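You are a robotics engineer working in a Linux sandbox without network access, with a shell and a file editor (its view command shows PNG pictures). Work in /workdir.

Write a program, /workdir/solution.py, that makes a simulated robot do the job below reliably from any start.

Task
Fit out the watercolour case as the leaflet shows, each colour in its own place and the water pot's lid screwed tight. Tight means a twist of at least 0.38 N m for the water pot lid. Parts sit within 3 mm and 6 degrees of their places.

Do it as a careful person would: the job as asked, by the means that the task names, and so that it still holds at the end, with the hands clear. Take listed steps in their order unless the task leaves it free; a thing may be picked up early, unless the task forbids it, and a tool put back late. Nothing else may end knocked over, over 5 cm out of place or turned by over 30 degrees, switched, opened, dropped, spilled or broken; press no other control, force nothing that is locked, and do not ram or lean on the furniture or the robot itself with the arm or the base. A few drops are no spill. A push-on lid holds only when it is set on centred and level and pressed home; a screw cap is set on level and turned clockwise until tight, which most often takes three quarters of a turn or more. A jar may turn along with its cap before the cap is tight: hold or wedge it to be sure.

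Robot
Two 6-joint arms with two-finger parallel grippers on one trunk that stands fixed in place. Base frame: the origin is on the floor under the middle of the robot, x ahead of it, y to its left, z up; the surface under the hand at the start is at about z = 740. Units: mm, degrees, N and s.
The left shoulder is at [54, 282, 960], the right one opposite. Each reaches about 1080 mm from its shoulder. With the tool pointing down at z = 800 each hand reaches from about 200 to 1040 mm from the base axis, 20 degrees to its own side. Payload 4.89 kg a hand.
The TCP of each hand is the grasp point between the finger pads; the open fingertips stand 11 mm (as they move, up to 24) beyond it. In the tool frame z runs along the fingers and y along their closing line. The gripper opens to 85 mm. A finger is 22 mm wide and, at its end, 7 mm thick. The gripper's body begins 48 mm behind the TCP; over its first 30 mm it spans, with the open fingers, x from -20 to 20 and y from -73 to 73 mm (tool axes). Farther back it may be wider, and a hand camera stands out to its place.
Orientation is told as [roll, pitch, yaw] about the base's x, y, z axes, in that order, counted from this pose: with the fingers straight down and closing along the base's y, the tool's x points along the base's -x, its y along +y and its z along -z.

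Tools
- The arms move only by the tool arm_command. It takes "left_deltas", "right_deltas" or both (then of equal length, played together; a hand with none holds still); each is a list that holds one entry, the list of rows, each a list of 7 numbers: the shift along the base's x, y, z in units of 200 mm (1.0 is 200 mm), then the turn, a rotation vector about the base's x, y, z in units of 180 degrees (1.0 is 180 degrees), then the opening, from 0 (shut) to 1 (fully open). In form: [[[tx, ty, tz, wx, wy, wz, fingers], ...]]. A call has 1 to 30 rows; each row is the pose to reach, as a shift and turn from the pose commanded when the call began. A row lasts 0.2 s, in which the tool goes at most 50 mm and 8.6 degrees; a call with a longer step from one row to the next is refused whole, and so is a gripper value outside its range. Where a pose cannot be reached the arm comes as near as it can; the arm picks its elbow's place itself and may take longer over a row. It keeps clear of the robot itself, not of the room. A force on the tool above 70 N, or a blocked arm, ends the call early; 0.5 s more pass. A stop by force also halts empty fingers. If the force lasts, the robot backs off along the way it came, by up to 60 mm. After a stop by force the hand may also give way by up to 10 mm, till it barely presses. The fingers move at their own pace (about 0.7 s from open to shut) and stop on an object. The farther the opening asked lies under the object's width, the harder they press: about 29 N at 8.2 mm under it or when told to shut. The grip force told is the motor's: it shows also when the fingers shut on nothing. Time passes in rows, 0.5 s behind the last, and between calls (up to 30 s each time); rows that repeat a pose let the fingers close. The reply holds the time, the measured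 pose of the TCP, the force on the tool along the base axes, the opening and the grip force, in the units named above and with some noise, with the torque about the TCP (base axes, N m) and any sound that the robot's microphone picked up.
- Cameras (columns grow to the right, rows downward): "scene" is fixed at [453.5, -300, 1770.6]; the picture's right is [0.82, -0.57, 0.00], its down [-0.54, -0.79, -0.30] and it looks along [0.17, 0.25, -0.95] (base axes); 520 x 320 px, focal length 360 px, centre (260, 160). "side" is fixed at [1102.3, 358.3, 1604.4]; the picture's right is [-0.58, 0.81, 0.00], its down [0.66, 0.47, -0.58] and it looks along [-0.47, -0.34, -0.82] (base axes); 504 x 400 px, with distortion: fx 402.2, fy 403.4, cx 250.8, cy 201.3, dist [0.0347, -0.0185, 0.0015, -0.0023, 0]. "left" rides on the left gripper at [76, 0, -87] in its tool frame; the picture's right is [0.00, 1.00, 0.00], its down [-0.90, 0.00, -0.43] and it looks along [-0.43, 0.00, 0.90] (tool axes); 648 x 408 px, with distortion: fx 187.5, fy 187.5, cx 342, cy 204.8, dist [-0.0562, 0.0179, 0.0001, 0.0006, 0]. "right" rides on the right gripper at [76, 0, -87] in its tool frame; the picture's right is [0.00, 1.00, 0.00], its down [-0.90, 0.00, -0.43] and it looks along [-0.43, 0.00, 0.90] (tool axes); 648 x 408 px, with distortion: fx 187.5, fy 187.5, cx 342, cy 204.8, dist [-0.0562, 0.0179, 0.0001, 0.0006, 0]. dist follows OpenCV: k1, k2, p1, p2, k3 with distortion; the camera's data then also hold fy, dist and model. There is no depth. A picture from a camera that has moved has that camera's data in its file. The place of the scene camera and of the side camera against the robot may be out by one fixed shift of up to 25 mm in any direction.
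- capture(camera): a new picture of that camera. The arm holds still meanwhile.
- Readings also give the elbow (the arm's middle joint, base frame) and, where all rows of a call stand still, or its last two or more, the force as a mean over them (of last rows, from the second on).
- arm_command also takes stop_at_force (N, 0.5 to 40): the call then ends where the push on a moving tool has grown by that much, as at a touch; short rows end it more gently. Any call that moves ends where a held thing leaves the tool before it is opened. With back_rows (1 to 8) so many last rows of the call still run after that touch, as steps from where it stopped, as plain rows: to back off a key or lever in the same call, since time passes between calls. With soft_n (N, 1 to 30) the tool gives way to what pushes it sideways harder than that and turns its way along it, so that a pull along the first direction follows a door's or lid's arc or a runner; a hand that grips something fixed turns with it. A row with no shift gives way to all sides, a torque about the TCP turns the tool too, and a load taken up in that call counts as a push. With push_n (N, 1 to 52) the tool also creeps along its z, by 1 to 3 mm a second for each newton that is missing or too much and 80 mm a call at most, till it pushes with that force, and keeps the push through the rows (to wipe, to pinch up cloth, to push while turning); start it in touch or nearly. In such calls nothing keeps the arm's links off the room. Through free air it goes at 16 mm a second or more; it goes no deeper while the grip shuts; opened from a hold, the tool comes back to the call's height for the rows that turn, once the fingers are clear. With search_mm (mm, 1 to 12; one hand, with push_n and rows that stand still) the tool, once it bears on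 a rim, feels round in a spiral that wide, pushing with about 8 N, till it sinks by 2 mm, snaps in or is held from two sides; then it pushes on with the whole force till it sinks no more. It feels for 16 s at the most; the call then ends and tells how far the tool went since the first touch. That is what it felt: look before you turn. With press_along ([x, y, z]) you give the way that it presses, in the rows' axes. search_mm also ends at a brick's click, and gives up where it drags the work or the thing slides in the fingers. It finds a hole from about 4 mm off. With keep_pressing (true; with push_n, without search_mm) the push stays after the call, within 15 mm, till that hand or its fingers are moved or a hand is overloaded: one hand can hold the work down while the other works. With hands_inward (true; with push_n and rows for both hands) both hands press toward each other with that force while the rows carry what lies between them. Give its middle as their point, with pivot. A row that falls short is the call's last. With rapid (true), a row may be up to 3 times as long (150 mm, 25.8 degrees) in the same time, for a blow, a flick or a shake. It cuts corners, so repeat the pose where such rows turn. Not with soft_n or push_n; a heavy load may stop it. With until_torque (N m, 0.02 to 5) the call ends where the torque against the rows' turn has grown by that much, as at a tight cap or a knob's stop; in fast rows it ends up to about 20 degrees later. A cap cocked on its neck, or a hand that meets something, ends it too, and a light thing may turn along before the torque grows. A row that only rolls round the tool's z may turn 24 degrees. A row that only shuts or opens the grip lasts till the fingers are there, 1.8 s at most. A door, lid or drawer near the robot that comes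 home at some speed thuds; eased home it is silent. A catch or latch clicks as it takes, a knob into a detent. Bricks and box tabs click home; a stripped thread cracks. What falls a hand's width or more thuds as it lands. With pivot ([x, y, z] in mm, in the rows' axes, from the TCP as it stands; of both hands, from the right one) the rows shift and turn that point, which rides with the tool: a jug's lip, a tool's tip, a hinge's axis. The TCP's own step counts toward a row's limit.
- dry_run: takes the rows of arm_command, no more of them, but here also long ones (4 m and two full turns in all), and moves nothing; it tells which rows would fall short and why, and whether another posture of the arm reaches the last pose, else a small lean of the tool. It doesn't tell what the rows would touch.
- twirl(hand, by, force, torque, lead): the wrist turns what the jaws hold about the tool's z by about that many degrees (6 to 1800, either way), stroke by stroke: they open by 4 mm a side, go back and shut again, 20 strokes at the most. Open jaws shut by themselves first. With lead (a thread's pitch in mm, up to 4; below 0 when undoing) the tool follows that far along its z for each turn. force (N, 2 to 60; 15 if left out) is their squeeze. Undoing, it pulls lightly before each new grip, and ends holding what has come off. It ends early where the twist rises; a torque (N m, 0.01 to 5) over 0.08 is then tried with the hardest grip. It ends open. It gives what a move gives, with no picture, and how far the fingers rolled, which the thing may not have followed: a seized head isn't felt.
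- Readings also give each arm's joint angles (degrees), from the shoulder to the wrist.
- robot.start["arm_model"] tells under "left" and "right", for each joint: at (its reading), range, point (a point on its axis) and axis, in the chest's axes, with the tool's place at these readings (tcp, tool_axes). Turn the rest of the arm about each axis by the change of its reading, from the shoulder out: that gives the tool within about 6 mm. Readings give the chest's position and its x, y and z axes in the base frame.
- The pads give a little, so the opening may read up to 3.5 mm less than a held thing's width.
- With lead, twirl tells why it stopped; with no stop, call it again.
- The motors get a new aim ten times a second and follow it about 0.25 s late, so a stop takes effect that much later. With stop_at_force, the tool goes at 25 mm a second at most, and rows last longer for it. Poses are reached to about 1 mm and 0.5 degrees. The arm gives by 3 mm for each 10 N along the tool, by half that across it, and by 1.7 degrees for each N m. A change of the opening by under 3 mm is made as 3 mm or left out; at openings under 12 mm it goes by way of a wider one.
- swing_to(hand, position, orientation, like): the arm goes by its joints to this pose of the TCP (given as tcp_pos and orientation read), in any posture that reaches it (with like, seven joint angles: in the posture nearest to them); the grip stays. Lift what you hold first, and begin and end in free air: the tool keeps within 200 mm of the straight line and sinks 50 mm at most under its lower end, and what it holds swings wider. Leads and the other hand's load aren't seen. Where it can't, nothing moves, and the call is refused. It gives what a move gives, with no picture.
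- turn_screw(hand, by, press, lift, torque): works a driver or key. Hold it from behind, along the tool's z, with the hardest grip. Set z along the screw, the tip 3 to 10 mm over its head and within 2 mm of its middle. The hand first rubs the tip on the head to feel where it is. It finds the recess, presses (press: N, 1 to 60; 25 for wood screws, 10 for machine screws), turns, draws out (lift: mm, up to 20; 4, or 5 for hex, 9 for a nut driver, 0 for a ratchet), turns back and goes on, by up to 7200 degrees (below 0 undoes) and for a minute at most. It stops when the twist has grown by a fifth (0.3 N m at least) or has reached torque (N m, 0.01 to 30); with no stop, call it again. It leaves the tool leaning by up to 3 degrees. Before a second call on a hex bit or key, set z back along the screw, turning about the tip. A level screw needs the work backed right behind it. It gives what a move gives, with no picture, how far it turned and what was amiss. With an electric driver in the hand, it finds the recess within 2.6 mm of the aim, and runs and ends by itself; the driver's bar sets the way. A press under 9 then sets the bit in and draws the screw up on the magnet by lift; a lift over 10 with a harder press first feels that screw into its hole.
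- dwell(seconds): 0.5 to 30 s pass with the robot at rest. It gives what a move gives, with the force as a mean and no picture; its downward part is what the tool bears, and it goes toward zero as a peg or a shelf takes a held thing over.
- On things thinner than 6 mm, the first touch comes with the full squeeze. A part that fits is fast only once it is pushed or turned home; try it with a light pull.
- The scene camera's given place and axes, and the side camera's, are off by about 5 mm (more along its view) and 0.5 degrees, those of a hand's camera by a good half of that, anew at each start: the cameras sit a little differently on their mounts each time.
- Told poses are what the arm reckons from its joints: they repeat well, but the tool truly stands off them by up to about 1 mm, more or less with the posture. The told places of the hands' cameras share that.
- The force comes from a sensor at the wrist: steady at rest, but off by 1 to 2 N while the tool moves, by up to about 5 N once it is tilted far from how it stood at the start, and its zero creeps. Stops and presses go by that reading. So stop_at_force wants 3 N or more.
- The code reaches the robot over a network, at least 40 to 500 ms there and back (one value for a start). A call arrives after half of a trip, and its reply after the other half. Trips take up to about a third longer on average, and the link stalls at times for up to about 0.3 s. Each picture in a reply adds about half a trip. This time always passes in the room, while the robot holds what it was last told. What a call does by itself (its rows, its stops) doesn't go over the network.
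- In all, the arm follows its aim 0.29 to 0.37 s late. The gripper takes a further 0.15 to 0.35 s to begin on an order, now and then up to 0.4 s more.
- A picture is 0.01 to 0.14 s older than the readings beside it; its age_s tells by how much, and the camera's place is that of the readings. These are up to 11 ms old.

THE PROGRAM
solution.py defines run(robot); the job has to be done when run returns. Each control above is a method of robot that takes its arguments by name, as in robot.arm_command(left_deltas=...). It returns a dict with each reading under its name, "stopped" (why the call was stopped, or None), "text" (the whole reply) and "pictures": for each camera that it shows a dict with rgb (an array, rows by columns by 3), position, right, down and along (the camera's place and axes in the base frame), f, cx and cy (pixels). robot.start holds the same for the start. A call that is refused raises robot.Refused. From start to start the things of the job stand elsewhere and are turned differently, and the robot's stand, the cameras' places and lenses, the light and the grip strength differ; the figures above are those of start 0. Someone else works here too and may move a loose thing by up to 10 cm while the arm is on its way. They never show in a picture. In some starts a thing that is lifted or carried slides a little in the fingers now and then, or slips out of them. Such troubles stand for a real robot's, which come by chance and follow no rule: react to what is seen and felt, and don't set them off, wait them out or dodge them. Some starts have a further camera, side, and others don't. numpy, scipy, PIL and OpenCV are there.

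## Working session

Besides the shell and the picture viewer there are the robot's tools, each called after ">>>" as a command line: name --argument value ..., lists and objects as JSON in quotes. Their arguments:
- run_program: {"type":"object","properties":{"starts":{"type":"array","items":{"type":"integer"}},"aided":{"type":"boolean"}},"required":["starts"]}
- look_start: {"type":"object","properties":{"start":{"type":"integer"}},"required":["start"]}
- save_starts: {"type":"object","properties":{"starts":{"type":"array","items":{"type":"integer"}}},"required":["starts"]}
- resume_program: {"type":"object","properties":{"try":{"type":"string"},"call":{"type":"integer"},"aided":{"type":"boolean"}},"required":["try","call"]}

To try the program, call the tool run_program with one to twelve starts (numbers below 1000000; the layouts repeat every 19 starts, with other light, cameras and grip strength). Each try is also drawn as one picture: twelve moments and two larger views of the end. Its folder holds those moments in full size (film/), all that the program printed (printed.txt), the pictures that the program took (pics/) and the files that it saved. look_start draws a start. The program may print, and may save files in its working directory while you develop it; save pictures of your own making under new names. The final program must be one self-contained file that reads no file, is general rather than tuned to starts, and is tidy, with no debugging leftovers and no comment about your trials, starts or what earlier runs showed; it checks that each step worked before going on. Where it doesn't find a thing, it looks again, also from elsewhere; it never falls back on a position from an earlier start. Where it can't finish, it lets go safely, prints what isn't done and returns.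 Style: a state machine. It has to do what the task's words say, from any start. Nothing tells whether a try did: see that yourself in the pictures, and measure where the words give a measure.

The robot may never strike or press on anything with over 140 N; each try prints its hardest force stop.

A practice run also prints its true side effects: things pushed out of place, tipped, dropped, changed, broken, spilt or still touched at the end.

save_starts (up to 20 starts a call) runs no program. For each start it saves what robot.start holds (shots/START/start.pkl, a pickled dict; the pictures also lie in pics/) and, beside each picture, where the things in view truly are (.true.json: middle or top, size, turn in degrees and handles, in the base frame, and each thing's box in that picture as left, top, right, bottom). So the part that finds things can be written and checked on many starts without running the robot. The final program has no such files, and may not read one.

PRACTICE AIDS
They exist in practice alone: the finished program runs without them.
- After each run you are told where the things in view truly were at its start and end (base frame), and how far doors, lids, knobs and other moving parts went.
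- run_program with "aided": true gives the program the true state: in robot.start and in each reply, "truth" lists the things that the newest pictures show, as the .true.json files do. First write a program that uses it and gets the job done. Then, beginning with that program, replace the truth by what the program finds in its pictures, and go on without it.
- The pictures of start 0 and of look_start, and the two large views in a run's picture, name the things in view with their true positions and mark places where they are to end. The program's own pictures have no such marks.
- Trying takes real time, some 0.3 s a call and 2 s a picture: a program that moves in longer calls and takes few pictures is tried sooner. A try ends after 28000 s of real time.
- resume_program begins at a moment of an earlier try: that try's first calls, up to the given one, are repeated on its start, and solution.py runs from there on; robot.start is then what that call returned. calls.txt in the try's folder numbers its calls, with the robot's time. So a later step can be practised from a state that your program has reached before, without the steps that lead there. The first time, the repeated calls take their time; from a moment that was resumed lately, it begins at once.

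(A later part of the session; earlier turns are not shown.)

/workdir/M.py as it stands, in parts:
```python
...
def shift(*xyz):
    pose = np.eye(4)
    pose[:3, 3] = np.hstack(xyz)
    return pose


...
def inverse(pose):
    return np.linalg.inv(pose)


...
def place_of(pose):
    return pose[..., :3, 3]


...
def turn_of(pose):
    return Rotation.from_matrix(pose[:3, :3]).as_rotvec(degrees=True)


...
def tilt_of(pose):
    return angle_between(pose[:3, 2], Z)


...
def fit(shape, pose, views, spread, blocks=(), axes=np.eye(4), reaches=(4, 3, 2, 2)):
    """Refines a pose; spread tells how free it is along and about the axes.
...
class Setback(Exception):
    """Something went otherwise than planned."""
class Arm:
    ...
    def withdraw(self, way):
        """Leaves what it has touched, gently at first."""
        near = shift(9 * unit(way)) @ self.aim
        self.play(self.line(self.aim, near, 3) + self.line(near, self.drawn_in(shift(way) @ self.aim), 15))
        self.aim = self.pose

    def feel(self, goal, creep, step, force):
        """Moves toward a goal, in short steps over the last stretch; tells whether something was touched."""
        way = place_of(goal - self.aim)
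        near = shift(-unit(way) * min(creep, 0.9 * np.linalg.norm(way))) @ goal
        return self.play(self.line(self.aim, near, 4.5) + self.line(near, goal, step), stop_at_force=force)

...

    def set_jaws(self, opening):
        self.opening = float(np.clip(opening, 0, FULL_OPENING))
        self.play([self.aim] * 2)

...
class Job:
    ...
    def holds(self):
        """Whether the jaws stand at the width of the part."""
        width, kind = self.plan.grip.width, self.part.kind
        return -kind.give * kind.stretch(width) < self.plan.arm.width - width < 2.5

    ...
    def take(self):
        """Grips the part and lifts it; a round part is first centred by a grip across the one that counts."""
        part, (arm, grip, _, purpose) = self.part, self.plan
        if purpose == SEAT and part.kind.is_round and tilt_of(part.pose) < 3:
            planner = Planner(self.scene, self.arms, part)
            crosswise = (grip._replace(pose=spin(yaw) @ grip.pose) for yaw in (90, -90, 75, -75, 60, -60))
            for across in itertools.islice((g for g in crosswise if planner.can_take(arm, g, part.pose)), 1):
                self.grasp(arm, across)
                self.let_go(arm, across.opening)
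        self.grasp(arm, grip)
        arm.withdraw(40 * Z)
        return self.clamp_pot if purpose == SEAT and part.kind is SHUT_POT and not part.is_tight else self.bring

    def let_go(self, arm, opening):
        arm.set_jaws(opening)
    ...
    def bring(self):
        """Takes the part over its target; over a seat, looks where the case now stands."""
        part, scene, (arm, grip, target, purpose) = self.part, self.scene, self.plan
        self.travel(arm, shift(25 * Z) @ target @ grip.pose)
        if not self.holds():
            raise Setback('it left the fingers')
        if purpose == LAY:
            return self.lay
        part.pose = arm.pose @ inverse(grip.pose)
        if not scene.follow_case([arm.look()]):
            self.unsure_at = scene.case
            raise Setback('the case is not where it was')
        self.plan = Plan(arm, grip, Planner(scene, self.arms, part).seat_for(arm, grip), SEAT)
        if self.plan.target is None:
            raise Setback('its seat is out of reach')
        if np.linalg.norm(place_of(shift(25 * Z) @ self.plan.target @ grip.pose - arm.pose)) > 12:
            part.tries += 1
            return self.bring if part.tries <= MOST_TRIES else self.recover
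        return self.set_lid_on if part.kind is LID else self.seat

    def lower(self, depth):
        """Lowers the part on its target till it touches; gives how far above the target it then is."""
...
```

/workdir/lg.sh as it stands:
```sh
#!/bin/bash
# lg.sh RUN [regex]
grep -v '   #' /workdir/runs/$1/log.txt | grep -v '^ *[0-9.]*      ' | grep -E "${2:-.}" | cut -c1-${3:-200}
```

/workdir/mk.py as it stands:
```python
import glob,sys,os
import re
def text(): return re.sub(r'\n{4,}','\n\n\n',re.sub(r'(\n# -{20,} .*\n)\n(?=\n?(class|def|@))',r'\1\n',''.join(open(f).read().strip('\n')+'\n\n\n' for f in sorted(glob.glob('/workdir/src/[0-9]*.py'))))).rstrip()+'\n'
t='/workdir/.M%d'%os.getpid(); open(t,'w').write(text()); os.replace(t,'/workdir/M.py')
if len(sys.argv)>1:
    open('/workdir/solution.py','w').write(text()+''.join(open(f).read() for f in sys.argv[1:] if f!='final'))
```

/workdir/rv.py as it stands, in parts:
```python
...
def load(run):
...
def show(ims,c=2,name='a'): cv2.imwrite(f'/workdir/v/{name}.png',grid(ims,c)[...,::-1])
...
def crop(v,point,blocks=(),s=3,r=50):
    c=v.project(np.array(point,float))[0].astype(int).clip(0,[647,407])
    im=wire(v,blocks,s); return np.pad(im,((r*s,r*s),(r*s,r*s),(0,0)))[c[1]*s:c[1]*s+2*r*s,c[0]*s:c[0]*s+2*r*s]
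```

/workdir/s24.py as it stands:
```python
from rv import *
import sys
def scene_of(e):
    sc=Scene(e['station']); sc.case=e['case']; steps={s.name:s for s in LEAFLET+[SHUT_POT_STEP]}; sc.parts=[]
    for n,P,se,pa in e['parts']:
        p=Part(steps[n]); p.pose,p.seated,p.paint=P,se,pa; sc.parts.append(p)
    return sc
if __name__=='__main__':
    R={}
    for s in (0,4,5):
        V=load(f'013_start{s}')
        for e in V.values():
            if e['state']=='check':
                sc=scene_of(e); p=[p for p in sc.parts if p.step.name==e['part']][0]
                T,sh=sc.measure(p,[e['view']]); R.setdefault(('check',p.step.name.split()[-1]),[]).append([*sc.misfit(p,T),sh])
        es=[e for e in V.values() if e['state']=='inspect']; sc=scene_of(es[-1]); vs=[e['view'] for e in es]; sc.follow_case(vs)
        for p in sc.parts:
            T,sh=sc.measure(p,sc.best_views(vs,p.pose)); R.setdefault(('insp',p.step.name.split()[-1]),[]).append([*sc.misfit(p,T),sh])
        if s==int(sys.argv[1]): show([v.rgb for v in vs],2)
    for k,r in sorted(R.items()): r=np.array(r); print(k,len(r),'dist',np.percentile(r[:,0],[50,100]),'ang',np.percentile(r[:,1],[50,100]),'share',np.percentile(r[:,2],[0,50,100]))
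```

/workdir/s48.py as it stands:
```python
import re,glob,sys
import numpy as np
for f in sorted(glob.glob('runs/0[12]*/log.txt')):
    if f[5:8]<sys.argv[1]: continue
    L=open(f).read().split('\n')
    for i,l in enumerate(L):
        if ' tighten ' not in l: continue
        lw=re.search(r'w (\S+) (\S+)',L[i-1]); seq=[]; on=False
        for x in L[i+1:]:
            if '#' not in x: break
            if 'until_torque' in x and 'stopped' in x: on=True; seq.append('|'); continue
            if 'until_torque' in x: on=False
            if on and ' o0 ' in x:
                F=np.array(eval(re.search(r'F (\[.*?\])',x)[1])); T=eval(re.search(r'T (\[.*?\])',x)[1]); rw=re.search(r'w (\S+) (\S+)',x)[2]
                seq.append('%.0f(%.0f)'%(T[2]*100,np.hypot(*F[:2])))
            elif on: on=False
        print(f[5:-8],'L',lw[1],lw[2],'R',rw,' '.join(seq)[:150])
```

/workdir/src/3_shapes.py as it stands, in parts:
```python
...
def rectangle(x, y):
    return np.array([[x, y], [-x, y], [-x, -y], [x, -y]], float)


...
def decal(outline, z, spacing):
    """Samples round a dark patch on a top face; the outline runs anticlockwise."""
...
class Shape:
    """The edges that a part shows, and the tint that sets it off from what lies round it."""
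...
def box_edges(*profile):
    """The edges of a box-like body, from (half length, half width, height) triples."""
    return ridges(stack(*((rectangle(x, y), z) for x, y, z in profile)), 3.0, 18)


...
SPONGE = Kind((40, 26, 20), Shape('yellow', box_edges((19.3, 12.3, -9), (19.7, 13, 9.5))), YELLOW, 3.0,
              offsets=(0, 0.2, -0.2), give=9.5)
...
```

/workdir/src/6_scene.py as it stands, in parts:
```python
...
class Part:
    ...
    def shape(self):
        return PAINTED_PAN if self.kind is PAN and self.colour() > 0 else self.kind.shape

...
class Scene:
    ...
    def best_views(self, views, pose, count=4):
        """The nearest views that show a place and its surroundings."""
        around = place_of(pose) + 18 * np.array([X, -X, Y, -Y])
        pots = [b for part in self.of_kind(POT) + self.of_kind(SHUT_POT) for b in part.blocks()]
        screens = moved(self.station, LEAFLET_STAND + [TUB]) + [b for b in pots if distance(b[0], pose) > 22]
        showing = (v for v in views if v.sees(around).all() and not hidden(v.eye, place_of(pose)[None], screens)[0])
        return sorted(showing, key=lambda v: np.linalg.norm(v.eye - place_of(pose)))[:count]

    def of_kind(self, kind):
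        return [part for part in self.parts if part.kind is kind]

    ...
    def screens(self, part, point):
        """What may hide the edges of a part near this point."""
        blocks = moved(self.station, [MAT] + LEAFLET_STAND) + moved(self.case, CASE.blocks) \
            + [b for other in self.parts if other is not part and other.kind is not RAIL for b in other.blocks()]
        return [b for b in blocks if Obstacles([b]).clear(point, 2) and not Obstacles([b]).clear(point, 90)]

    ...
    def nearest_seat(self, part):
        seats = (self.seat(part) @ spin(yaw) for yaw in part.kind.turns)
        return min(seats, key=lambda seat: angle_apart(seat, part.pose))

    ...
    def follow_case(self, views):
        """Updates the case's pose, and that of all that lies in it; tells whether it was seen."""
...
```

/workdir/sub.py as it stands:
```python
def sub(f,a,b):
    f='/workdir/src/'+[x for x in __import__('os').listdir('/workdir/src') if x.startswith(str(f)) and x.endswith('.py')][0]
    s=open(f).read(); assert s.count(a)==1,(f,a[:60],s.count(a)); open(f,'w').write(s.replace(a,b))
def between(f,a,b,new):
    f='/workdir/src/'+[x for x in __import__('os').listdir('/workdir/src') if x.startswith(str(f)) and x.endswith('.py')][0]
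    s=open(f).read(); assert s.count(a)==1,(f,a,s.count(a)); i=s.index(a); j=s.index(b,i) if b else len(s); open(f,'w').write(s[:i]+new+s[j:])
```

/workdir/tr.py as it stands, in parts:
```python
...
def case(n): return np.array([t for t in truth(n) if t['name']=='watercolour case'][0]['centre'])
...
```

```bash
cd /workdir && export OMP_NUM_THREADS=1 && grep -n "\.squeeze" src/*.py && python - <<'EOF'
from sub import *
sub(7,'''    def set_jaws(self, opening):''','''    def is_laden(self):
        """Whether the jaws press on something."""
        return self.squeeze > 3 and self.width > 8

    def set_jaws(self, opening):''')
sub(9,'''                    return self.bring
                arm.feel(shift(-200 * Z) @ arm.aim, 200, 3, 4)
''','''                    return self.bring
            if arm.is_laden():
                arm.feel(shift(-200 * Z) @ arm.aim, 200, 3, 4)
''')
sub(9,'''        arm.withdraw(40 * Z)
        return self.clamp_pot if''','''        arm.withdraw(40 * Z)
        if not self.holds():
            raise Setback('it slid in the fingers')
        return self.clamp_pot if''')
EOF
python mk.py shim.py && python -m pyflakes M.py; (python t_plan2.py 'range(2,19,2)' 'range(1,4)' > o1.txt 2>&1 & python t_plan2.py 'range(1,19,2)' 'range(1,4)' > o2.txt 2>&1; wait); cat o1.txt o2.txt | sort -n | grep -v ']: [0-9]*s$'
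```

```text
src/3_shapes.py:147:        self.squeeze, self.give, self.rim, self.is_round = squeeze, give, rim, is_round
src/7_arm.py:23:        self.width, self.squeeze = reply[f'{self.name}_width'], reply[f'{self.name}_grasp_force']
src/9_job.py:242:        arm.set_jaws(grip.width - kind.squeeze * kind.stretch(grip.width))
src/9_job.py:370:            arm.set_jaws(grip.width - LID.squeeze)
10 [665.  39.]: sponge:r[0>0 w40+14 t0>0]r[0>0 w26+14] 1s
10 [665.  40.]: sponge:r[0>0 w40+14 t0>0]r[0>0 w26+14] 1s
12 [666. -59.]: blue pa:l[0>0 w19+9 E3.0 t0>0]NUDGEl[0>0 w19+14 t0>0]l[0>0 w30+14](3s) sponge:r[0>0 w40+14 t0>0]r[0>0 w26+14] 4s
12 [666. -60.]: blue pa:l[0>0 w19+9 E3.0 t0>0]NUDGEl[0>0 w19+14 t0>0]l[0>0 w30+14](3s) sponge:r[0>0 w40+14 t0>0]r[0>0 w26+14] 4s
12 [667. -62.]: blue pa:l[0>0 w19+9 E3.0 t0>0]NUDGEl[0>0 w19+14 t0>0]l[0>0 w30+14](3s) sponge:r[0>0 w40+14 t0>0]r[0>0 w26+14] 4s
13 [ 815. -160.]: sponge:r[5>30 w40+14 t29>0]r[0>0 w26+14] 1s
13 [ 815. -161.]: sponge:r[5>29 w40+14 t29>0]r[0>0 w26+14] 2s
13 [ 816. -162.]: sponge:r[5>29 w40+14 t29>0]r[0>0 w26+14] 2s
python3.13: No module named pyflakes
```

>>> run_program --starts '[126,127]' --aided true

```text
start 126: the program ran to its end; ended at 1069 s after 514 calls; force stops 0; side effects: none; picture: runs/023_start126/film.png
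truly, at the start (base frame, mm): watercolour case middle [665.0, -60.0, 760.0], turned -90.0 degrees; pan rail middle [530.0, -345.0, 753.0], turned -90.0 degrees; white paint pan middle [668.0, 164.0, 756.0], turned -1.0 degrees; yellow paint pan middle [475.0, 268.0, 747.0], turned 23.0 degrees; orange paint pan middle [538.0, 314.0, 756.0], turned -64.0 degrees; red paint pan middle [587.0, 139.0, 756.0], turned 56.0 degrees; pink paint pan middle [643.0, 386.0, 751.0], turned 164.0 degrees; purple paint pan middle [481.0, 34.0, 752.0], turned 53.0 degrees; pan rail middle [599.0, -322.0, 753.0], turned 103.0 degrees; blue paint pan middle [740.0, 381.0, 747.0], turned 89.0 degrees; teal paint pan middle [710.0, 271.0, 756.0], turned 32.0 degrees; green paint pan middle [743.0, 324.0, 756.0], turned 94.0 degrees; beige paint pan middle [555.0, 207.0, 756.0], turned 177.0 degrees; brown paint pan middle [651.0, 116.0, 756.0], turned 91.0 degrees; black paint pan middle [483.0, 389.0, 747.0], turned -48.0 degrees; china mixing dish middle [662.0, -471.0, 756.0], turned -177.0 degrees
truly, at the end (base frame, mm): watercolour case middle [664.0, -60.0, 760.0], turned -90.0 degrees; pan rail middle [648.0, -4.0, 761.0], turned -90.0 degrees; white paint pan middle [709.0, 60.0, 767.0], turned 90.0 degrees; yellow paint pan middle [709.0, 34.0, 767.0], turned 91.0 degrees; orange paint pan middle [710.0, 8.0, 767.0], turned -89.0 degrees; red paint pan middle [709.0, -18.0, 767.0], turned 90.0 degrees; pink paint pan middle [710.0, -44.0, 767.0], turned 91.0 degrees; purple paint pan middle [709.0, -69.0, 767.0], turned 91.0 degrees; pan rail middle [709.0, -4.0, 761.0], turned 90.0 degrees; blue paint pan middle [648.0, 60.0, 767.0], turned 90.0 degrees; teal paint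 pan middle [648.0, 34.0, 767.0], turned 90.0 degrees; green paint pan middle [647.0, 9.0, 767.0], turned 90.0 degrees; beige paint pan middle [648.0, -17.0, 767.0], turned 90.0 degrees; brown paint pan middle [648.0, -43.0, 767.0], turned 90.0 degrees; black paint pan middle [647.0, -68.0, 767.0], turned -90.0 degrees; china mixing dish middle [648.0, -149.0, 764.0], turned -90.0 degrees
The case is fitted out.
t 1069.0 cpu 39

start 127: the program ran to its end; ended at 1063 s after 531 calls; force stops 0; side effects: none; picture: runs/023_start127/film.png
truly, at the start (base frame, mm): watercolour case middle [815.0, -160.0, 760.0], turned -90.0 degrees; pan rail middle [715.0, -581.0, 753.0], turned 13.0 degrees; white paint pan middle [850.0, 315.0, 747.0], turned 133.0 degrees; yellow paint pan middle [651.0, -22.0, 756.0], turned 168.0 degrees; orange paint pan middle [765.0, 180.0, 756.0], turned -74.0 degrees; red paint pan middle [823.0, 24.0, 756.0], turned 171.0 degrees; pink paint pan middle [666.0, 47.0, 756.0], turned -76.0 degrees; purple paint pan middle [669.0, 261.0, 756.0], turned -22.0 degrees; pan rail middle [706.0, -447.0, 753.0], turned 82.0 degrees; blue paint pan middle [799.0, 290.0, 747.0], turned 107.0 degrees; teal paint pan middle [731.0, 33.0, 756.0], turned 51.0 degrees; green paint pan middle [842.0, 161.0, 756.0], turned 15.0 degrees; beige paint pan middle [890.0, 21.0, 756.0], turned -111.0 degrees; brown paint pan middle [825.0, 103.0, 756.0], turned -52.0 degrees; black paint pan middle [895.0, 148.0, 756.0], turned 126.0 degrees; china mixing dish middle [874.0, -517.0, 756.0], turned -177.0 degrees
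truly, at the end (base frame, mm): watercolour case middle [815.0, -160.0, 760.0], turned -90.0 degrees; pan rail middle [860.0, -105.0, 761.0], turned 90.0 degrees; white paint pan middle [860.0, -41.0, 767.0], turned -90.0 degrees; yellow paint pan middle [861.0, -66.0, 767.0], turned 90.0 degrees; orange paint pan middle [861.0, -92.0, 767.0], turned 90.0 degrees; red paint pan middle [860.0, -118.0, 767.0], turned 91.0 degrees; pink paint pan middle [861.0, -144.0, 767.0], turned -90.0 degrees; purple paint pan middle [860.0, -170.0, 767.0], turned 90.0 degrees; pan rail middle [799.0, -104.0, 761.0], turned 90.0 degrees; blue paint pan middle [800.0, -39.0, 767.0], turned 90.0 degrees; teal paint pan middle [800.0, -65.0, 767.0], turned 90.0 degrees; green paint pan middle [799.0, -91.0, 767.0], turned 89.0 degrees; beige paint pan middle [800.0, -117.0, 767.0], turned -90.0 degrees; brown paint pan middle [799.0, -143.0, 767.0], turned 90.0 degrees; black paint pan middle [799.0, -169.0, 767.0], turned 90.0 degrees; china mixing dish middle [798.0, -249.0, 764.0], turned -90.0 degrees
The case is fitted out.
t 1062.8 cpu 36
```

```bash
cd /workdir && rm -rf src_023 && cp -r src src_023; grep -A8 ' nudge ' runs/023_start126/log.txt | cut -c1-200; ./lg.sh 023_start126 'seen|SETB|NOTS' 200 | grep -A3 -B1 -E 'blue|SETB'; for r in 126 127; do grep -A4 'take sponge' runs/023_start$r/log.txt | grep -E 'take|o(25|16|24) |SETB' | cut -c1-200; done; ./lg.sh 023_start127 'SETB|height|held' 120 | paste - - | cut -c1-150; python s48.py 023
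```

```text
 415.9   seen (740.1 381.5 747.3|t0.0 y89.0) 0.73 TRUE blue paint pan e[0.1 0.5 0.3] t0 y89.0 plan left nudge (740.1 381.5 774.0|t0.0 h-1.0) > (740.1 406.5 774.0|t0.0 h-1.0) w19/28
 415.9 nudge blue pan cpu30
 420.5    #214 l 2  o28 [739.8, 381.0, 809.1] [0.1, 0.1, -1.0] F [0.4, 0.7, 0.3] T [-0.06, 0.06, 0.01] w 28.0 0.1  
 423.9    #215 l 12 {'stop_at_force': 6} o28 [740.4, 381.2, 774.0] [0.1, 0.1, -1.0] F [0.7, 1.6, -0.5] T [-0.2, 0.1, 0.0] w 28.0 0.0  
 427.8    #216 l 15 {'stop_at_force': 8} o28 [740.4, 411.1, 774.3] [0.1, 0.1, -1.0] F [0.2, 0.3, -0.3] T [-0.03, 0.01, 0.0] w 28.0 0.0  
 429.2    #217 l 2  o28 [740.6, 406.7, 774.1] [0.1, 0.1, -1.0] F [0.9, 1.3, -0.7] T [-0.15, 0.11, 0.0] w 28.0 0.0  
 431.4    #218 l 6  o28 [740.5, 406.4, 819.5] [0.1, 0.0, -1.0] F [-0.8, 1.1, -0.7] T [-0.14, -0.11, -0.03] w 28.0 0.0  
 431.4 look blue pan cpu30
 433.7    #219 l 5  o33 [742.0, 482.1, 835.9] [-0.1, 0.0, -1.0] F [0.6, 0.4, -0.8] T [-0.02, 0.06, -0.02] w 33.2 0.0  
 433.7    #220 pic left
 385.1   seen (481.1 34.2 751.3|t22.8 y50.9) 0.77 TRUE purple paint pan e[ 1.1  0.2 -0.7] t22 y53.0 plan left seat (472.1 34.3 772.6|t22.8 h50.9) > (709.2 -69.2 790.3|t0.0 h90.2) w30/44
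 415.9   seen (740.1 381.5 747.3|t0.0 y89.0) 0.73 TRUE blue paint pan e[0.1 0.5 0.3] t0 y89.0 plan left nudge (740.1 381.5 774.0|t0.0 h-1.0) > (740.1 406.5 774.0|t0.0 h-1.0) w19/28
 436.3   seen (740.7 406.9 747.3|t0.0 y89.1) 0.61 TRUE blue paint pan e[-0.3  0.9  0.3] t0 y89.0 plan left lay (740.7 406.9 771.0|t0.0 h-0.9) > (680.1 193.1 779.9|t0.0 h0.0) w19/33
 464.1   seen (680.9 193.0 756.3|t0.0 y89.1) 0.69 TRUE blue paint pan e[0.9 0.  0.3] t0 y90.0 plan left seat (680.9 193.0 779.3|t0.0 h-90.9) > (647.6 60.7 790.3|t0.0 h-89.7) w30/44
 491.0   seen (710.5 271.0 756.3|t0.0 y31.2) 0.72 TRUE teal paint pan e[ 0.5 -0.   0.3] t0 y32.0 plan left seat (710.5 271.0 779.3|t0.0 h-148.8) > (648.5 33.2 790.3|t0.0 h-89.9) w30/44
 519.8   seen (742.9 324.5 756.3|t0.0 y94.5) 0.70 TRUE green paint pan e[-0.1  0.5  0.3] t0 y94.0 plan left lay (742.9 324.5 780.0|t0.0 h4.5) > (705.1 193.1 779.9|t0.0 h0.0) w19/33
 547.6   seen (704.8 193.2 756.3|t0.0 y90.3) 0.70 TRUE green paint pan e[-0.2  0.2  0.3] t0 y91.0 plan left seat (704.8 193.2 779.3|t0.0 h90.3) > (648.8 8.4 790.3|t0.0 h90.2) w30/44
 673.1 take sponge cpu35
 681.2    #343 r 2  o25 [746.8, -279.6, 779.1] [0.0, -0.2, 7.2] F [-0.5, 0.3, 0.3] T [-0.04, -0.05, 0.03] w 28.0 10.9  
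 683.4    #344 r 6  o25 [746.7, -279.5, 819.2] [0.0, -0.1, 7.2] F [-0.2, 0.4, -0.5] T [-0.04, 0.0, 0.0] w 27.5 11.3  
 700.4 take sponge cpu35
 708.0    #356 r 2  o16 [704.8, -291.0, 780.8] [0.0, 0.2, 90.1] F [-0.4, 0.5, 0.8] T [-0.07, -0.03, 0.01] w 18.8 8.7  
 710.2    #357 r 6  o16 [704.3, -291.2, 820.2] [0.0, 0.2, 90.1] F [-0.8, 0.9, -0.4] T [-0.11, -0.1, 0.0] w 18.8 8.4  
 694.4 take sponge cpu31
 702.2    #364 r 2  o25 [936.6, -533.4, 772.8] [0.7, 0.1, 17.9] F [0.0, 0.7, -0.2] T [-0.08, 0.0, 0.0] w 28.1 10.7  
 704.3    #365 r 6  o25 [936.8, -533.3, 812.3] [0.7, 0.1, 17.9] F [-0.4, 0.5, -0.8] T [-0.06, -0.07, -0.02] w 28.1 11.1  
 723.4 take sponge cpu32
 731.0    #377 r 2  o16 [853.4, -411.4, 779.3] [-0.2, 0.2, -120.1] F [0.0, 0.6, -0.2] T [-0.09, 0.0, -0.01] w 18.5 9.2  
 733.0    #378 r 6  o16 [853.2, -412.0, 819.3] [-0.2, 0.2, -120.1] F [-0.3, 1.1, -0.4] T [-0.16, -0.05, -0.03] w 18.5 9.9  
 115.0   held TRUE pan rail e[-0.  -0.1 -0.1] t0 y90.0 case (814.5 -159.4 748.5|t0.0 y-0.0)	 120.4   height -0.2
 156.3   held TRUE pan rail e[-0.5  0.5  0.2] t0 y90.0 case (814.5 -159.9 748.5|t0.0 y-0.1)	 161.6   height 0.5
 227.0   height 0.0	 262.9   held TRUE white paint pan e[-0.3  1.  -0.3] t1 y-90.0 case (815.3 -159.7 748.5|t0.0 y0.1)
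 268.2   height -0.3	 295.5   held TRUE yellow paint pan e[-0.3  0.3 -0.3] t0 y90.0 case (814.5 -159.4 748.5|t0.0 y-0.1)
 300.9   height 0.2	 331.2   height -0.6
 350.9   held TRUE orange paint pan e[ 0.3 -0.3 -0.8] t0 y90.0 case (814.7 -159.7 748.5|t0.0 y-0.0)	 356.2   height -0.4
 381.8   height -0.0	 403.1   held TRUE red paint pan e[-0.5  0.2 -0.3] t0 y91.0 case (814.6 -159.4 748.5|t0.0 y-0.0)
 408.4   height 0.5	 429.3   held TRUE pink paint pan e[-0.4  1.8 -0. ] t1 y-89.0 case (814.9 -159.8 748.5|t0.0 y-0.1)
 434.0   height 3.0	 481.3   held TRUE purple paint pan e[ 0.1  0.4 -0.2] t0 y90.0 case (815.2 -159.9 748.5|t0.0 y-0.2)
 486.7   height 0.4	 512.9   held TRUE blue paint pan e[-0.3  0.2  0. ] t0 y90.0 case (814.2 -160.0 748.5|t0.0 y-0.6)
 518.1   height 0.4	 537.9   held TRUE teal paint pan e[0.1 0.2 0.3] t1 y89.0 case (815.7 -159.4 748.5|t0.0 y0.1)
 543.3   height 0.2	 565.0   held TRUE green paint pan e[ 0.4  0.7 -0.5] t1 y90.0 case (815.7 -159.9 748.5|t0.0 y0.3)
 569.9   height 1.3	 591.8   held TRUE beige paint pan e[-0.1  0.1 -0.9] t0 y-89.0 case (815.7 -158.8 748.5|t0.0 y0.3)
 597.0   height -0.9	 619.7   held TRUE brown paint pan e[-0.3  0.9 -0. ] t0 y90.0 case (815.0 -159.2 748.5|t0.0 y0.4)
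 625.1   height -0.0	 652.9   height -0.7
 680.0   held TRUE black paint pan e[0.4 0.2 0.1] t0 y91.0 case (815.1 -160.0 748.5|t0.0 y-0.0)	 685.5   height 0.1
 713.0   height -0.2	 738.2   held  case (815.1 -159.7 748.5|t0.0 y-0.1)
 743.6   height -0.1	 765.3   held TRUE china mixing dish e[ 0.3  0.6 -1.1] t0 y-90.0 case (815.0 -160.4 748.5|t0.0 y-0.1)
 770.5   height -0.0	 807.4   held  case (815.4 -159.6 748.5|t0.0 y-0.0)
 812.4   height 0.6	 848.0   held  case (815.5 -160.1 748.5|t0.0 y-0.1)
1012.8   held  case (815.4 -159.7 748.5|t0.0 y0.0)	1017.7   height 3.4
1038.2   held  case (815.1 -159.8 748.5|t0.0 y-0.1)	1043.4   height 0.8
023_start126 L 37.5 28.0 R 28.2 | 24(1) 33(1) 38(1) 42(2) 45(1) 51(1) 57(1)
023_start127 L 37.3 31.3 R 32.1 | 23(1) 28(1) 33(1) 35(0) 40(1) 43(0) 46(0) 50(1) 52(2)
```

View /workdir/runs/023_start126/film.png

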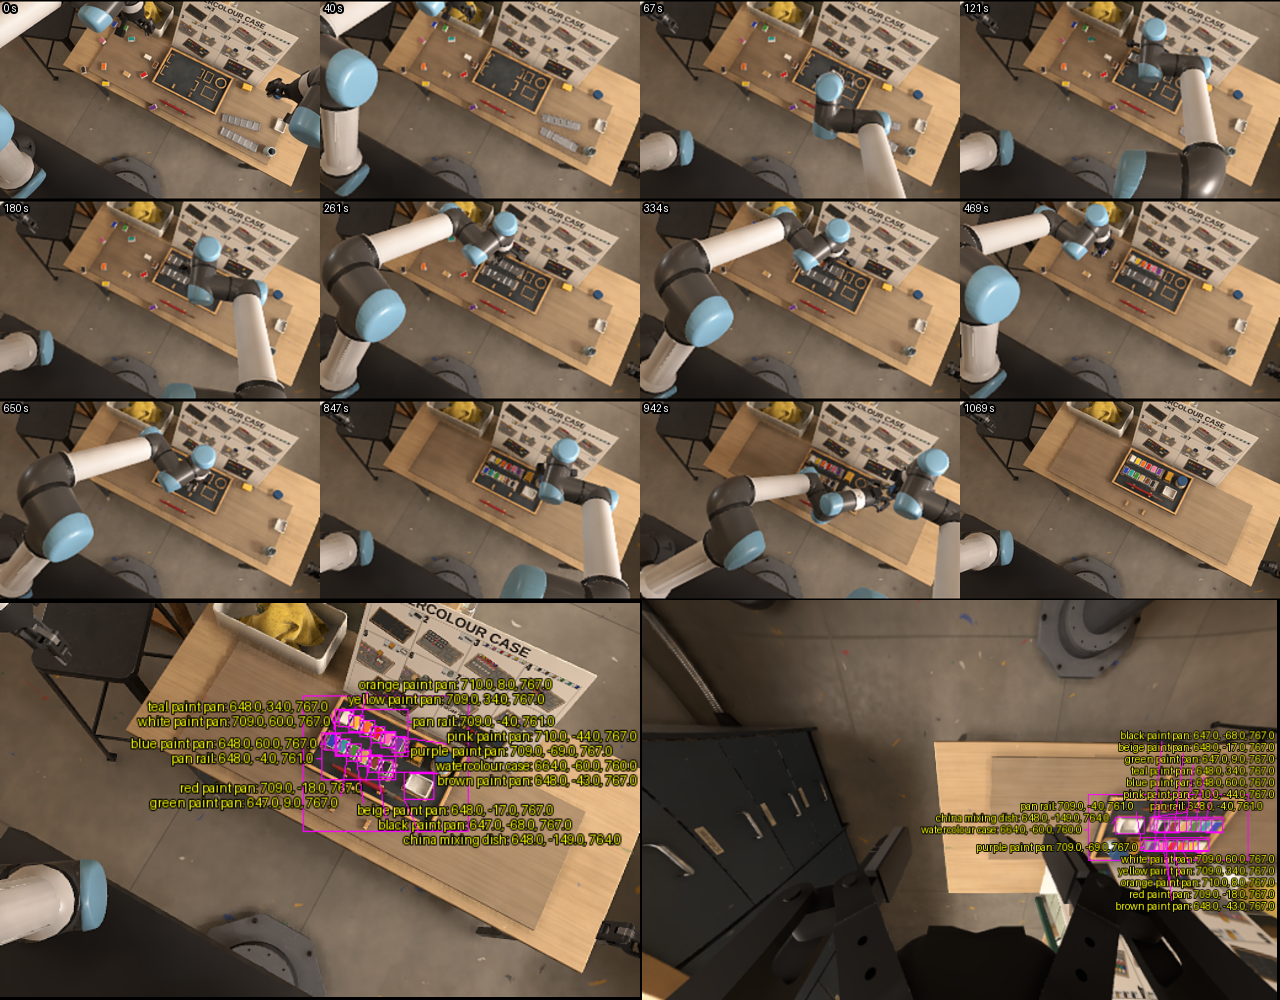

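```bash
cd /workdir && export OMP_NUM_THREADS=1 && for f in runs/02[1-3]*/log.txt; do echo -n "${f:5:12} pot: "; grep -A4 'seat water pot' $f | grep height | awk '{printf "%s ",$3}'; echo -n " shut: "; grep -A4 'seat shut water pot' $f | grep height | awk '{printf "%s ",$3}'; echo; done | paste - -; cat > s52.py <<'EOF'
from s24 import *
ims=[]
for run in sys.argv[1:]:
    V=load(run); es=[e for e in V.values() if e['state'] in('seek','inspect')][-4:]; sc=scene_of(es[-1]); vs=[e['view'] for e in es]; sc.follow_case(vs); out=run+' '
    for p in sc.parts[-4:]:
        seat=sc.nearest_seat(p); T,sh=fit(p.shape(),seat,sc.best_views(vs,seat),[3,3,3,6,6,5],sc.screens(p,place_of(seat)))
        out+='%s %s t%.1f %.2f | '%(p.step.name[:6],place_of(inverse(sc.case)@T-inverse(sc.case)@seat).round(1),tilt_of(T),sh)
    print(out)
EOF
python s52.py 023_start126 023_start127 022_start10{0,1,2,3,4,5,6,8,9} 022_start11{0,1}
```

```text
021_start1/l pot: 0.2  shut: 4.2 	021_start12/ pot: -0.2  shut: 0.9 
021_start16/ pot: 1.7  shut: 3.5 	021_start18/ pot: 2.1  shut: 3.2 
021_start2/l pot: 2.5  shut: 0.3 	021_start3/l pot: -0.1  shut: 0.6 
022_start100 pot: 2.2  shut: 0.7 	022_start101 pot: 0.2  shut: 0.7 
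022_start102 pot: 3.3  shut: 2.0 	022_start103 pot: 0.3  shut: 6.8 
022_start104 pot: 0.3  shut: 0.4 	022_start105 pot: 0.6  shut: 2.8 
022_start106 pot: 0.6  shut: 3.1 	022_start107 pot:  shut: 
022_start108 pot: 0.8  shut: 6.8 	022_start109 pot: 0.3  shut: 3.3 
022_start110 pot: 3.1  shut: 4.0 	022_start111 pot:  shut: 1.2 
023_start126 pot: 0.2  shut: 1.8 	023_start127 pot: 0.6  shut: 3.4 
023_start126 sponge [-0.2 -0.2 -0.6] t5.6 0.65 | dish [ 0.4 -0.6 -0.3] t1.6 0.78 | shut w [-0.2  0.  -0.9] t0.9 0.62 | brush [0.6 0.8 1.9] t1.6 0.90 | 
023_start127 sponge [-0.5 -0.5 -0.9] t2.9 0.66 | dish [ 0.1 -0.8 -0.2] t1.3 0.84 | shut w [ 0.1 -0.1 -0.2] t0.4 0.74 | brush [0.5 0.7 1.8] t1.5 0.92 | 
022_start100 sponge [-1.   1.3  0.1] t8.4 0.62 | dish [-0.1 -0.1 -1.1] t1.0 0.74 | shut w [ 0.6 -0.  -1. ] t1.1 0.67 | brush [-0.   0.9  1.2] t1.4 0.82 | 
022_start101 sponge [-1.   0.9  0.6] t8.1 0.64 | dish [-0.6 -0.7 -0.6] t1.1 0.69 | shut w [-0.2 -0.  -0.3] t0.4 0.63 | brush [0.  0.4 1.4] t1.9 0.85 | 
022_start102 sponge [-0.9  0.4  0. ] t5.2 0.65 | dish [ 0.4 -0.6  0.3] t1.0 0.75 | shut w [-0.6  0.  -0. ] t1.3 0.68 | brush [0.3 0.6 2.1] t1.9 0.89 | 
022_start103 sponge [-0.8  0.3 -0.2] t4.5 0.64 | dish [ 0.2 -0.3 -0.7] t1.4 0.73 | shut w [-0.8 -0.  -0.8] t0.7 0.61 | brush [0.  1.6 1.9] t1.4 0.81 | 
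022_start104 sponge [ 0.6 -0.4 -2.6] t2.3 0.69 | dish [ 0.5  0.1 -0.8] t1.1 0.83 | shut w [-0.1 -0.3 -0.8] t1.3 0.70 | brush [0.2 0.8 1.4] t1.7 0.88 | 
022_start105 sponge [-0.4 -0.4 -1.9] t2.3 0.63 | dish [ 0.1 -0.3 -0.8] t0.6 0.81 | shut w [-0.4 -0.5 -1. ] t1.7 0.67 | brush [0.2 2.1 1.3] t1.4 0.79 | 
022_start106 sponge [-1.5  1.4  1. ] t8.4 0.59 | dish [ 0.8 -0.5 -0.2] t2.1 0.72 | shut w [0.4 0.3 1.2] t5.3 0.56 | brush [-0.1 -0.1  0.9] t1.7 0.73 | 
022_start108 sponge [-0.6  0.5 -1.1] t1.9 0.71 | dish [ 0.  -0.2 -0.4] t1.0 0.80 | shut w [ 0.5 -0.5 -0.5] t1.3 0.70 | brush [0.2 1.5 2.2] t2.1 0.85 | 
022_start109 sponge [ 0.5 -0.6 -1.9] t2.2 0.68 | dish [-0.2  0.   0.2] t1.3 0.83 | shut w [ 0.3  0.5 -0.2] t0.7 0.71 | brush [-0.5  1.3  1.8] t2.1 0.91 | 
022_start110 sponge [0.5 0.9 0.6] t4.8 0.69 | dish [ 0.5 -0.4 -0.6] t1.4 0.72 | shut w [0.9 0.4 1.1] t4.3 0.67 | brush [-0.   1.   1.6] t2.2 0.89 | 
022_start111 sponge [-0.5  0.1 -0.3] t1.9 0.64 | dish [-0.2  0.1  0.2] t0.6 0.73 | shut w [ 0.2  0.3 -0.3] t0.9 0.69 | brush [-0.6  1.9  1.5] t2.3 0.89 | 
```

```bash
cd /workdir && export OMP_NUM_THREADS=1 && for f in runs/02[2-3]*/log.txt; do echo -n "${f:5:12} "; grep -A4 'seat sponge' $f | grep height | awk '{printf "%s ",$3}'; echo; done | paste - - - - ; cat > s53.py <<'EOF'
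from s24 import *
ims=[]
for run in sys.argv[2:]:
    V=load(run); es=[e for e in V.values() if e['state'] in('seek','inspect')][-4:]; sc=scene_of(es[-1]); vs=[e['view'] for e in es]; sc.follow_case(vs)
    p=[p for p in sc.parts if p.step.name==sys.argv[1]][0]; seat=sc.nearest_seat(p)
    es2=[e for e in V.values() if e['state']=='check' and e['part']==sys.argv[1]]
    ims+=[crop(v,place_of(seat),[],5,26) for v in vs]+[cv2.resize(crop(es2[-1]['view'],place_of(seat),[],3,50),(260,260))]
show(ims,5)
EOF
python s53.py sponge 022_start100 022_start101 022_start106 022_start105
```

```text
022_start100 0.2 	022_start101 0.0 	022_start102 0.4 	022_start103 0.2 3.2 
022_start104 -0.2 	022_start105 0.5 	022_start106 0.2 	022_start107 
022_start108 3.1 	022_start109 0.5 	022_start110 6.6 0.7 	022_start111 0.3 
023_start126 1.0 	023_start127 -0.1 		
```

View /workdir/v/a.png

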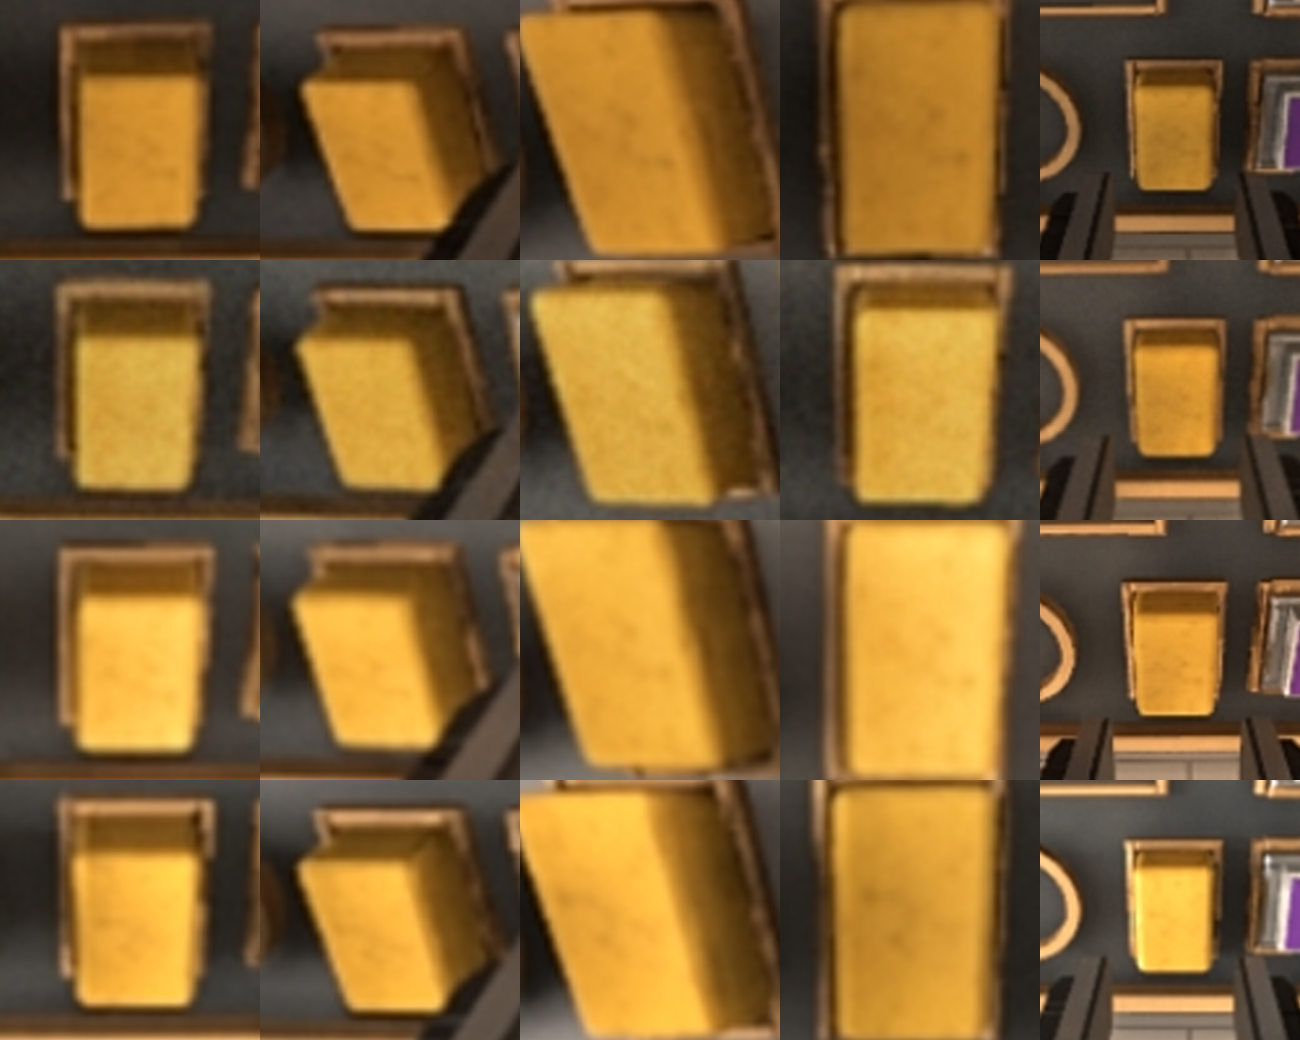

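```bash
cd /workdir && export OMP_NUM_THREADS=1 && cat > s54.py <<'EOF'
from s24 import *
def topface(a,b,z,tint='yellow'):
    d=decal(rectangle(a,b),z,2.0); d[:,1]*=-1
    S=Shape(tint,d[:0].reshape(0,4,3),[d]); return S
shapes={'now':SPONGE.shape,'shade':Shape('yellow', box_edges((19.3, 12.3, -9), (19.7, 13, 9.5)),shading=0.7),'top':topface(19.5,12.7,10)}
for run in sys.argv[1:]:
    V=load(run); es=[e for e in V.values() if e['state'] in('seek','inspect')][-4:]; sc=scene_of(es[-1]); vs=[e['view'] for e in es]; sc.follow_case(vs); out=run[-3:]+' '
    p=sc.of_kind(SPONGE)[0]; seat=sc.case@p.step.seat
    for k,S in shapes.items():
        T,sh=fit(S,seat,sc.best_views(vs,seat),[3,3,3,6,6,5],sc.screens(p,place_of(seat)))
        out+='%s %s r%s %.2f | '%(k,place_of(inverse(seat)@T).round(1),turn_of(inverse(seat)@T).round(0),sh)
    print(out)
EOF
python s54.py 023_start126 023_start127 022_start10{0,1,2,3,4,5,6,8,9} 022_start11{0,1}
```

```text
126 now [-0.2 -0.2 -0.6] r[5. 3. 0.] 0.65 | shade [-0.2 -0.3 -0.5] r[3. 4. 0.] 0.65 | top [ 0.3 -0.4 -1.2] r[ 2.  3. -0.] 0.63 | 
127 now [-0.5 -0.5 -0.9] r[ 3. -1.  2.] 0.66 | shade [-0.7 -0.4 -0.5] r[3. 0. 1.] 0.65 | top [-0.4 -0.2 -0.9] r[3. 0. 1.] 0.61 | 
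100 now [-1.   1.3  0.1] r[ 8.  1. -0.] 0.62 | shade [-0.4  0.9 -0.8] r[ 5.  2. -1.] 0.62 | top [-0.8  1.1 -1. ] r[ 3.  2. -1.] 0.67 | 
101 now [-1.   0.9  0.6] r[ 4.  7. -2.] 0.64 | shade [-0.8 -0.3 -1.6] r[-0. -2.  3.] 0.60 | top [-1.3  0.4 -1.2] r[ 0. -2.  3.] 0.58 | 
102 now [-0.9  0.4  0. ] r[5. 2. 1.] 0.65 | shade [-0.9  0.2 -0.3] r[3. 2. 1.] 0.66 | top [-0.7  0.3 -0.7] r[ 2.  2. -0.] 0.63 | 
103 now [-0.8  0.3 -0.2] r[1. 4. 1.] 0.64 | shade [-1.5 -0.4 -1. ] r[-2. -3.  4.] 0.58 | top [-2.3  0.1 -0.6] r[-2. -3.  2.] 0.60 | 
104 now [ 0.6 -0.4 -2.6] r[ 2.  1. -0.] 0.69 | shade [ 0.5  0.  -1.9] r[ 5.  1. -0.] 0.68 | top [ 0.4 -0.3 -2.5] r[ 4.  2. -1.] 0.67 | 
105 now [-0.4 -0.4 -1.9] r[1. 2. 2.] 0.63 | shade [-0.8  0.3 -1.2] r[ 5.  1. -1.] 0.61 | top [-0.1  0.4 -1.6] r[4. 0. 1.] 0.58 | 
106 now [-1.5  1.4  1. ] r[8. 1. 1.] 0.59 | shade [-1.3  1.  -0.5] r[ 2. -1.  1.] 0.60 | top [-1.4  1.2 -0.7] r[ 1. -2.  1.] 0.62 | 
108 now [-0.6  0.5 -1.1] r[ 2. -1.  2.] 0.71 | shade [-0.7  0.7 -0.7] r[4. 0. 2.] 0.70 | top [-1.   0.9 -0.8] r[3. 0. 2.] 0.72 | 
109 now [ 0.5 -0.6 -1.9] r[-0.  2.  1.] 0.68 | shade [-0.1 -0.4 -1.7] r[ 2. -2.  2.] 0.66 | top [-0.9  0.7 -0.5] r[ 1.  2. -0.] 0.63 | 
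110 now [0.5 0.9 0.6] r[5. 1. 1.] 0.69 | shade [0.7 0.6 0. ] r[2. 0. 0.] 0.70 | top [ 0.5  0.6 -0.2] r[0. 0. 0.] 0.72 | 
111 now [-0.5  0.1 -0.3] r[1. 1. 1.] 0.64 | shade [-1.   0.3  0.1] r[3. 1. 1.] 0.64 | top [-1.1  0.4 -0.2] r[2. 1. 0.] 0.63 | 
```

```bash
cd /workdir && export OMP_NUM_THREADS=1 && for r in 022_start103 022_start108 021_start1 022_start106 022_start110 023_start126; do echo == $r; grep -A7 'seat shut water pot' runs/$r/log.txt | grep -v -E 'pic|seat shut|check' | sed -E 's/stopped in row [0-9]+ \(right hand\): //' | cut -c1-200; done; python s53.py 'shut water pot' 022_start106 022_start110 022_start103
```

```text
== 022_start103
 989.0    #462 r 2  o0 [860.5, -73.7, 836.7] [0.0, -0.1, 1.2] F [-0.1, -0.8, 0.3] T [0.1, -0.05, -0.02] w 40.8 26.2  
 991.7    #463 r 14 {'stop_at_force': 4} o0 [860.4, -73.8, 825.5] [0.0, -0.1, 1.2] F [-0.1, -1.0, 1.3] T [0.13, -0.04, -0.01] w 40.8 26.0 the force on the tool changed by as much as was asked; the com
 991.7   height 6.8
1009.3    #464 r 3 {'push_n': 8, 'search_mm': 4} o0 [861.0, -74.0, 818.9] [-0.3, 0.0, 2.8] F [0.9, -2.3, 7.5] T [0.04, 0.03, -0.02] w 40.8 25.8  
1010.6    #465 r 1  o0 [860.3, -73.6, 819.3] [-0.2, -0.4, 2.7] F [2.4, -1.0, 4.4] T [0.13, -0.06, -0.04] w 40.8 26.1  
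1012.9    #466 r 2  o48 [860.2, -73.5, 819.4] [-0.2, -0.3, 2.8] F [0.3, -0.9, 0.5] T [0.11, 0.01, -0.03] w 47.5 0.0  
1015.2    #467 r 6  o48 [859.6, -73.7, 862.2] [-0.2, -0.3, 2.8] F [-0.2, -0.6, 0.0] T [0.08, -0.04, -0.03] w 47.5 0.1  
== 022_start108
1365.1    #737 r 2  o0 [860.7, -274.5, 836.2] [0.2, 0.1, 0.2] F [-0.8, 0.0, 0.9] T [-0.05, -0.11, 0.05] w 40.9 40.3  
1367.5    #738 r 14 {'stop_at_force': 4} o0 [860.7, -274.6, 825.2] [0.2, 0.2, 0.2] F [-0.6, -0.4, 1.6] T [0.02, -0.1, 0.05] w 40.9 39.9 the force on the tool changed by as much as was asked; the comma
1367.5   height 6.8
1376.7    #739 r 3 {'push_n': 8, 'search_mm': 4} o0 [864.1, -272.7, 818.8] [-0.3, 0.3, 0.6] F [-0.8, -0.7, 2.0] T [0.05, -0.13, 0.02] w 40.9 38.9 it sank and bears again, or is held from two sides; th
1378.2    #740 r 2  o48 [864.1, -272.8, 818.7] [-0.3, 0.3, 0.6] F [-0.5, -0.9, 0.7] T [0.07, -0.08, 0.02] w 47.5 0.0  
1380.2    #741 r 6  o48 [864.2, -272.8, 863.7] [-0.3, 0.3, 0.6] F [-0.4, -0.4, -0.1] T [0.03, -0.08, 0.03] w 47.5 0.1  
== 021_start1
1094.8    #562 r 2  o0 [761.7, -273.4, 836.9] [-0.1, 0.0, 1.1] F [0.1, -0.1, 0.8] T [-0.04, 0.02, 0.02] w 40.8 44.0  
1097.8    #563 r 14 {'stop_at_force': 4} o0 [761.1, -273.2, 823.1] [-0.1, -0.1, 1.1] F [-0.2, 0.2, 1.7] T [-0.03, -0.01, 0.01] w 40.8 44.6 the force on the tool changed by as much as was asked; the co
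1097.8   height 4.2
1115.4    #564 r 3 {'push_n': 8, 'search_mm': 4} o0 [759.9, -273.4, 820.0] [0.2, -0.8, 3.9] F [5.9, 2.9, 6.7] T [0.13, -0.32, -0.04] w 40.8 44.3  
1116.5    #565 r 1  o0 [759.2, -273.5, 820.3] [0.2, -0.7, 3.9] F [6.3, 2.5, 2.3] T [0.13, -0.31, -0.02] w 40.8 43.8  
1118.5    #566 r 2  o48 [759.2, -273.5, 820.3] [0.2, -0.7, 3.9] F [0.3, 0.0, 0.7] T [-0.02, 0.02, -0.01] w 48.0 0.0  
1120.6    #567 r 6  o48 [757.3, -274.5, 864.0] [-0.1, -0.3, 3.9] F [0.4, 0.4, 0.1] T [-0.12, 0.06, -0.01] w 48.0 0.1  
== 022_start106
 834.2    #465 r 2  o0 [760.7, -74.9, 835.7] [-0.1, 0.3, 0.9] F [0.3, 0.1, -0.1] T [-0.02, 0.04, 0.02] w 40.8 26.4  
 837.3    #466 r 14 {'stop_at_force': 4} o0 [762.0, -74.5, 821.0] [-0.1, 0.3, 0.9] F [0.7, 0.3, 0.4] T [0.0, 0.01, 0.02] w 40.8 26.9 the force on the tool changed by as much as was asked; the commande
 837.3   height 3.1
 838.8    #467 r 2  o48 [761.3, -74.6, 821.0] [-0.1, 0.3, 0.9] F [0.1, 0.2, -0.1] T [0.0, 0.03, 0.02] w 47.5 0.1  
 840.7    #468 r 6  o48 [761.3, -75.2, 866.6] [-0.1, 0.3, 0.9] F [0.2, -0.1, -0.5] T [0.03, 0.03, 0.0] w 47.5 0.1  
== 022_start110
 928.0    #469 r 2  o0 [710.8, -173.1, 836.7] [-0.3, -0.1, 1.2] F [0.1, -0.6, 0.2] T [0.09, 0.01, -0.04] w 40.8 44.9  
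 930.8    #470 r 14 {'stop_at_force': 4} o0 [711.5, -173.3, 822.7] [-0.2, -0.1, 1.2] F [1.4, -0.1, 0.9] T [0.07, 0.09, -0.03] w 40.8 44.8 the force on the tool changed by as much as was asked; the com
 930.8   height 4.0
 932.6    #471 r 2  o48 [711.5, -173.3, 822.7] [-0.3, -0.1, 1.2] F [0.8, -0.3, 0.5] T [0.05, 0.13, -0.04] w 48.0 0.0  
 934.7    #472 r 6  o48 [710.5, -173.3, 867.7] [-0.3, -0.1, 1.2] F [0.2, -0.9, -0.1] T [0.13, 0.05, -0.03] w 48.4 0.0  
== 023_start126
1017.8    #486 r 2  o0 [711.5, -173.9, 837.8] [0.2, -0.2, 0.8] F [-0.7, 0.7, 0.5] T [-0.1, -0.09, 0.04] w 40.8 27.7  
1021.2    #487 r 14 {'stop_at_force': 4} o0 [710.8, -173.3, 822.1] [0.2, -0.2, 0.8] F [-0.3, 1.1, 0.2] T [-0.15, -0.04, 0.03] w 40.8 27.5 the force on the tool changed by as much as was asked; the com
1021.2   height 1.8
1023.0    #488 r 2  o48 [710.8, -173.4, 822.1] [0.2, -0.2, 0.8] F [0.1, 1.0, 0.3] T [-0.12, 0.01, 0.03] w 47.5 0.1  
1025.2    #489 r 6  o48 [710.5, -173.3, 867.5] [0.2, -0.2, 0.8] F [-1.0, 1.0, 0.3] T [-0.14, -0.14, 0.01] w 47.5 0.0  
```

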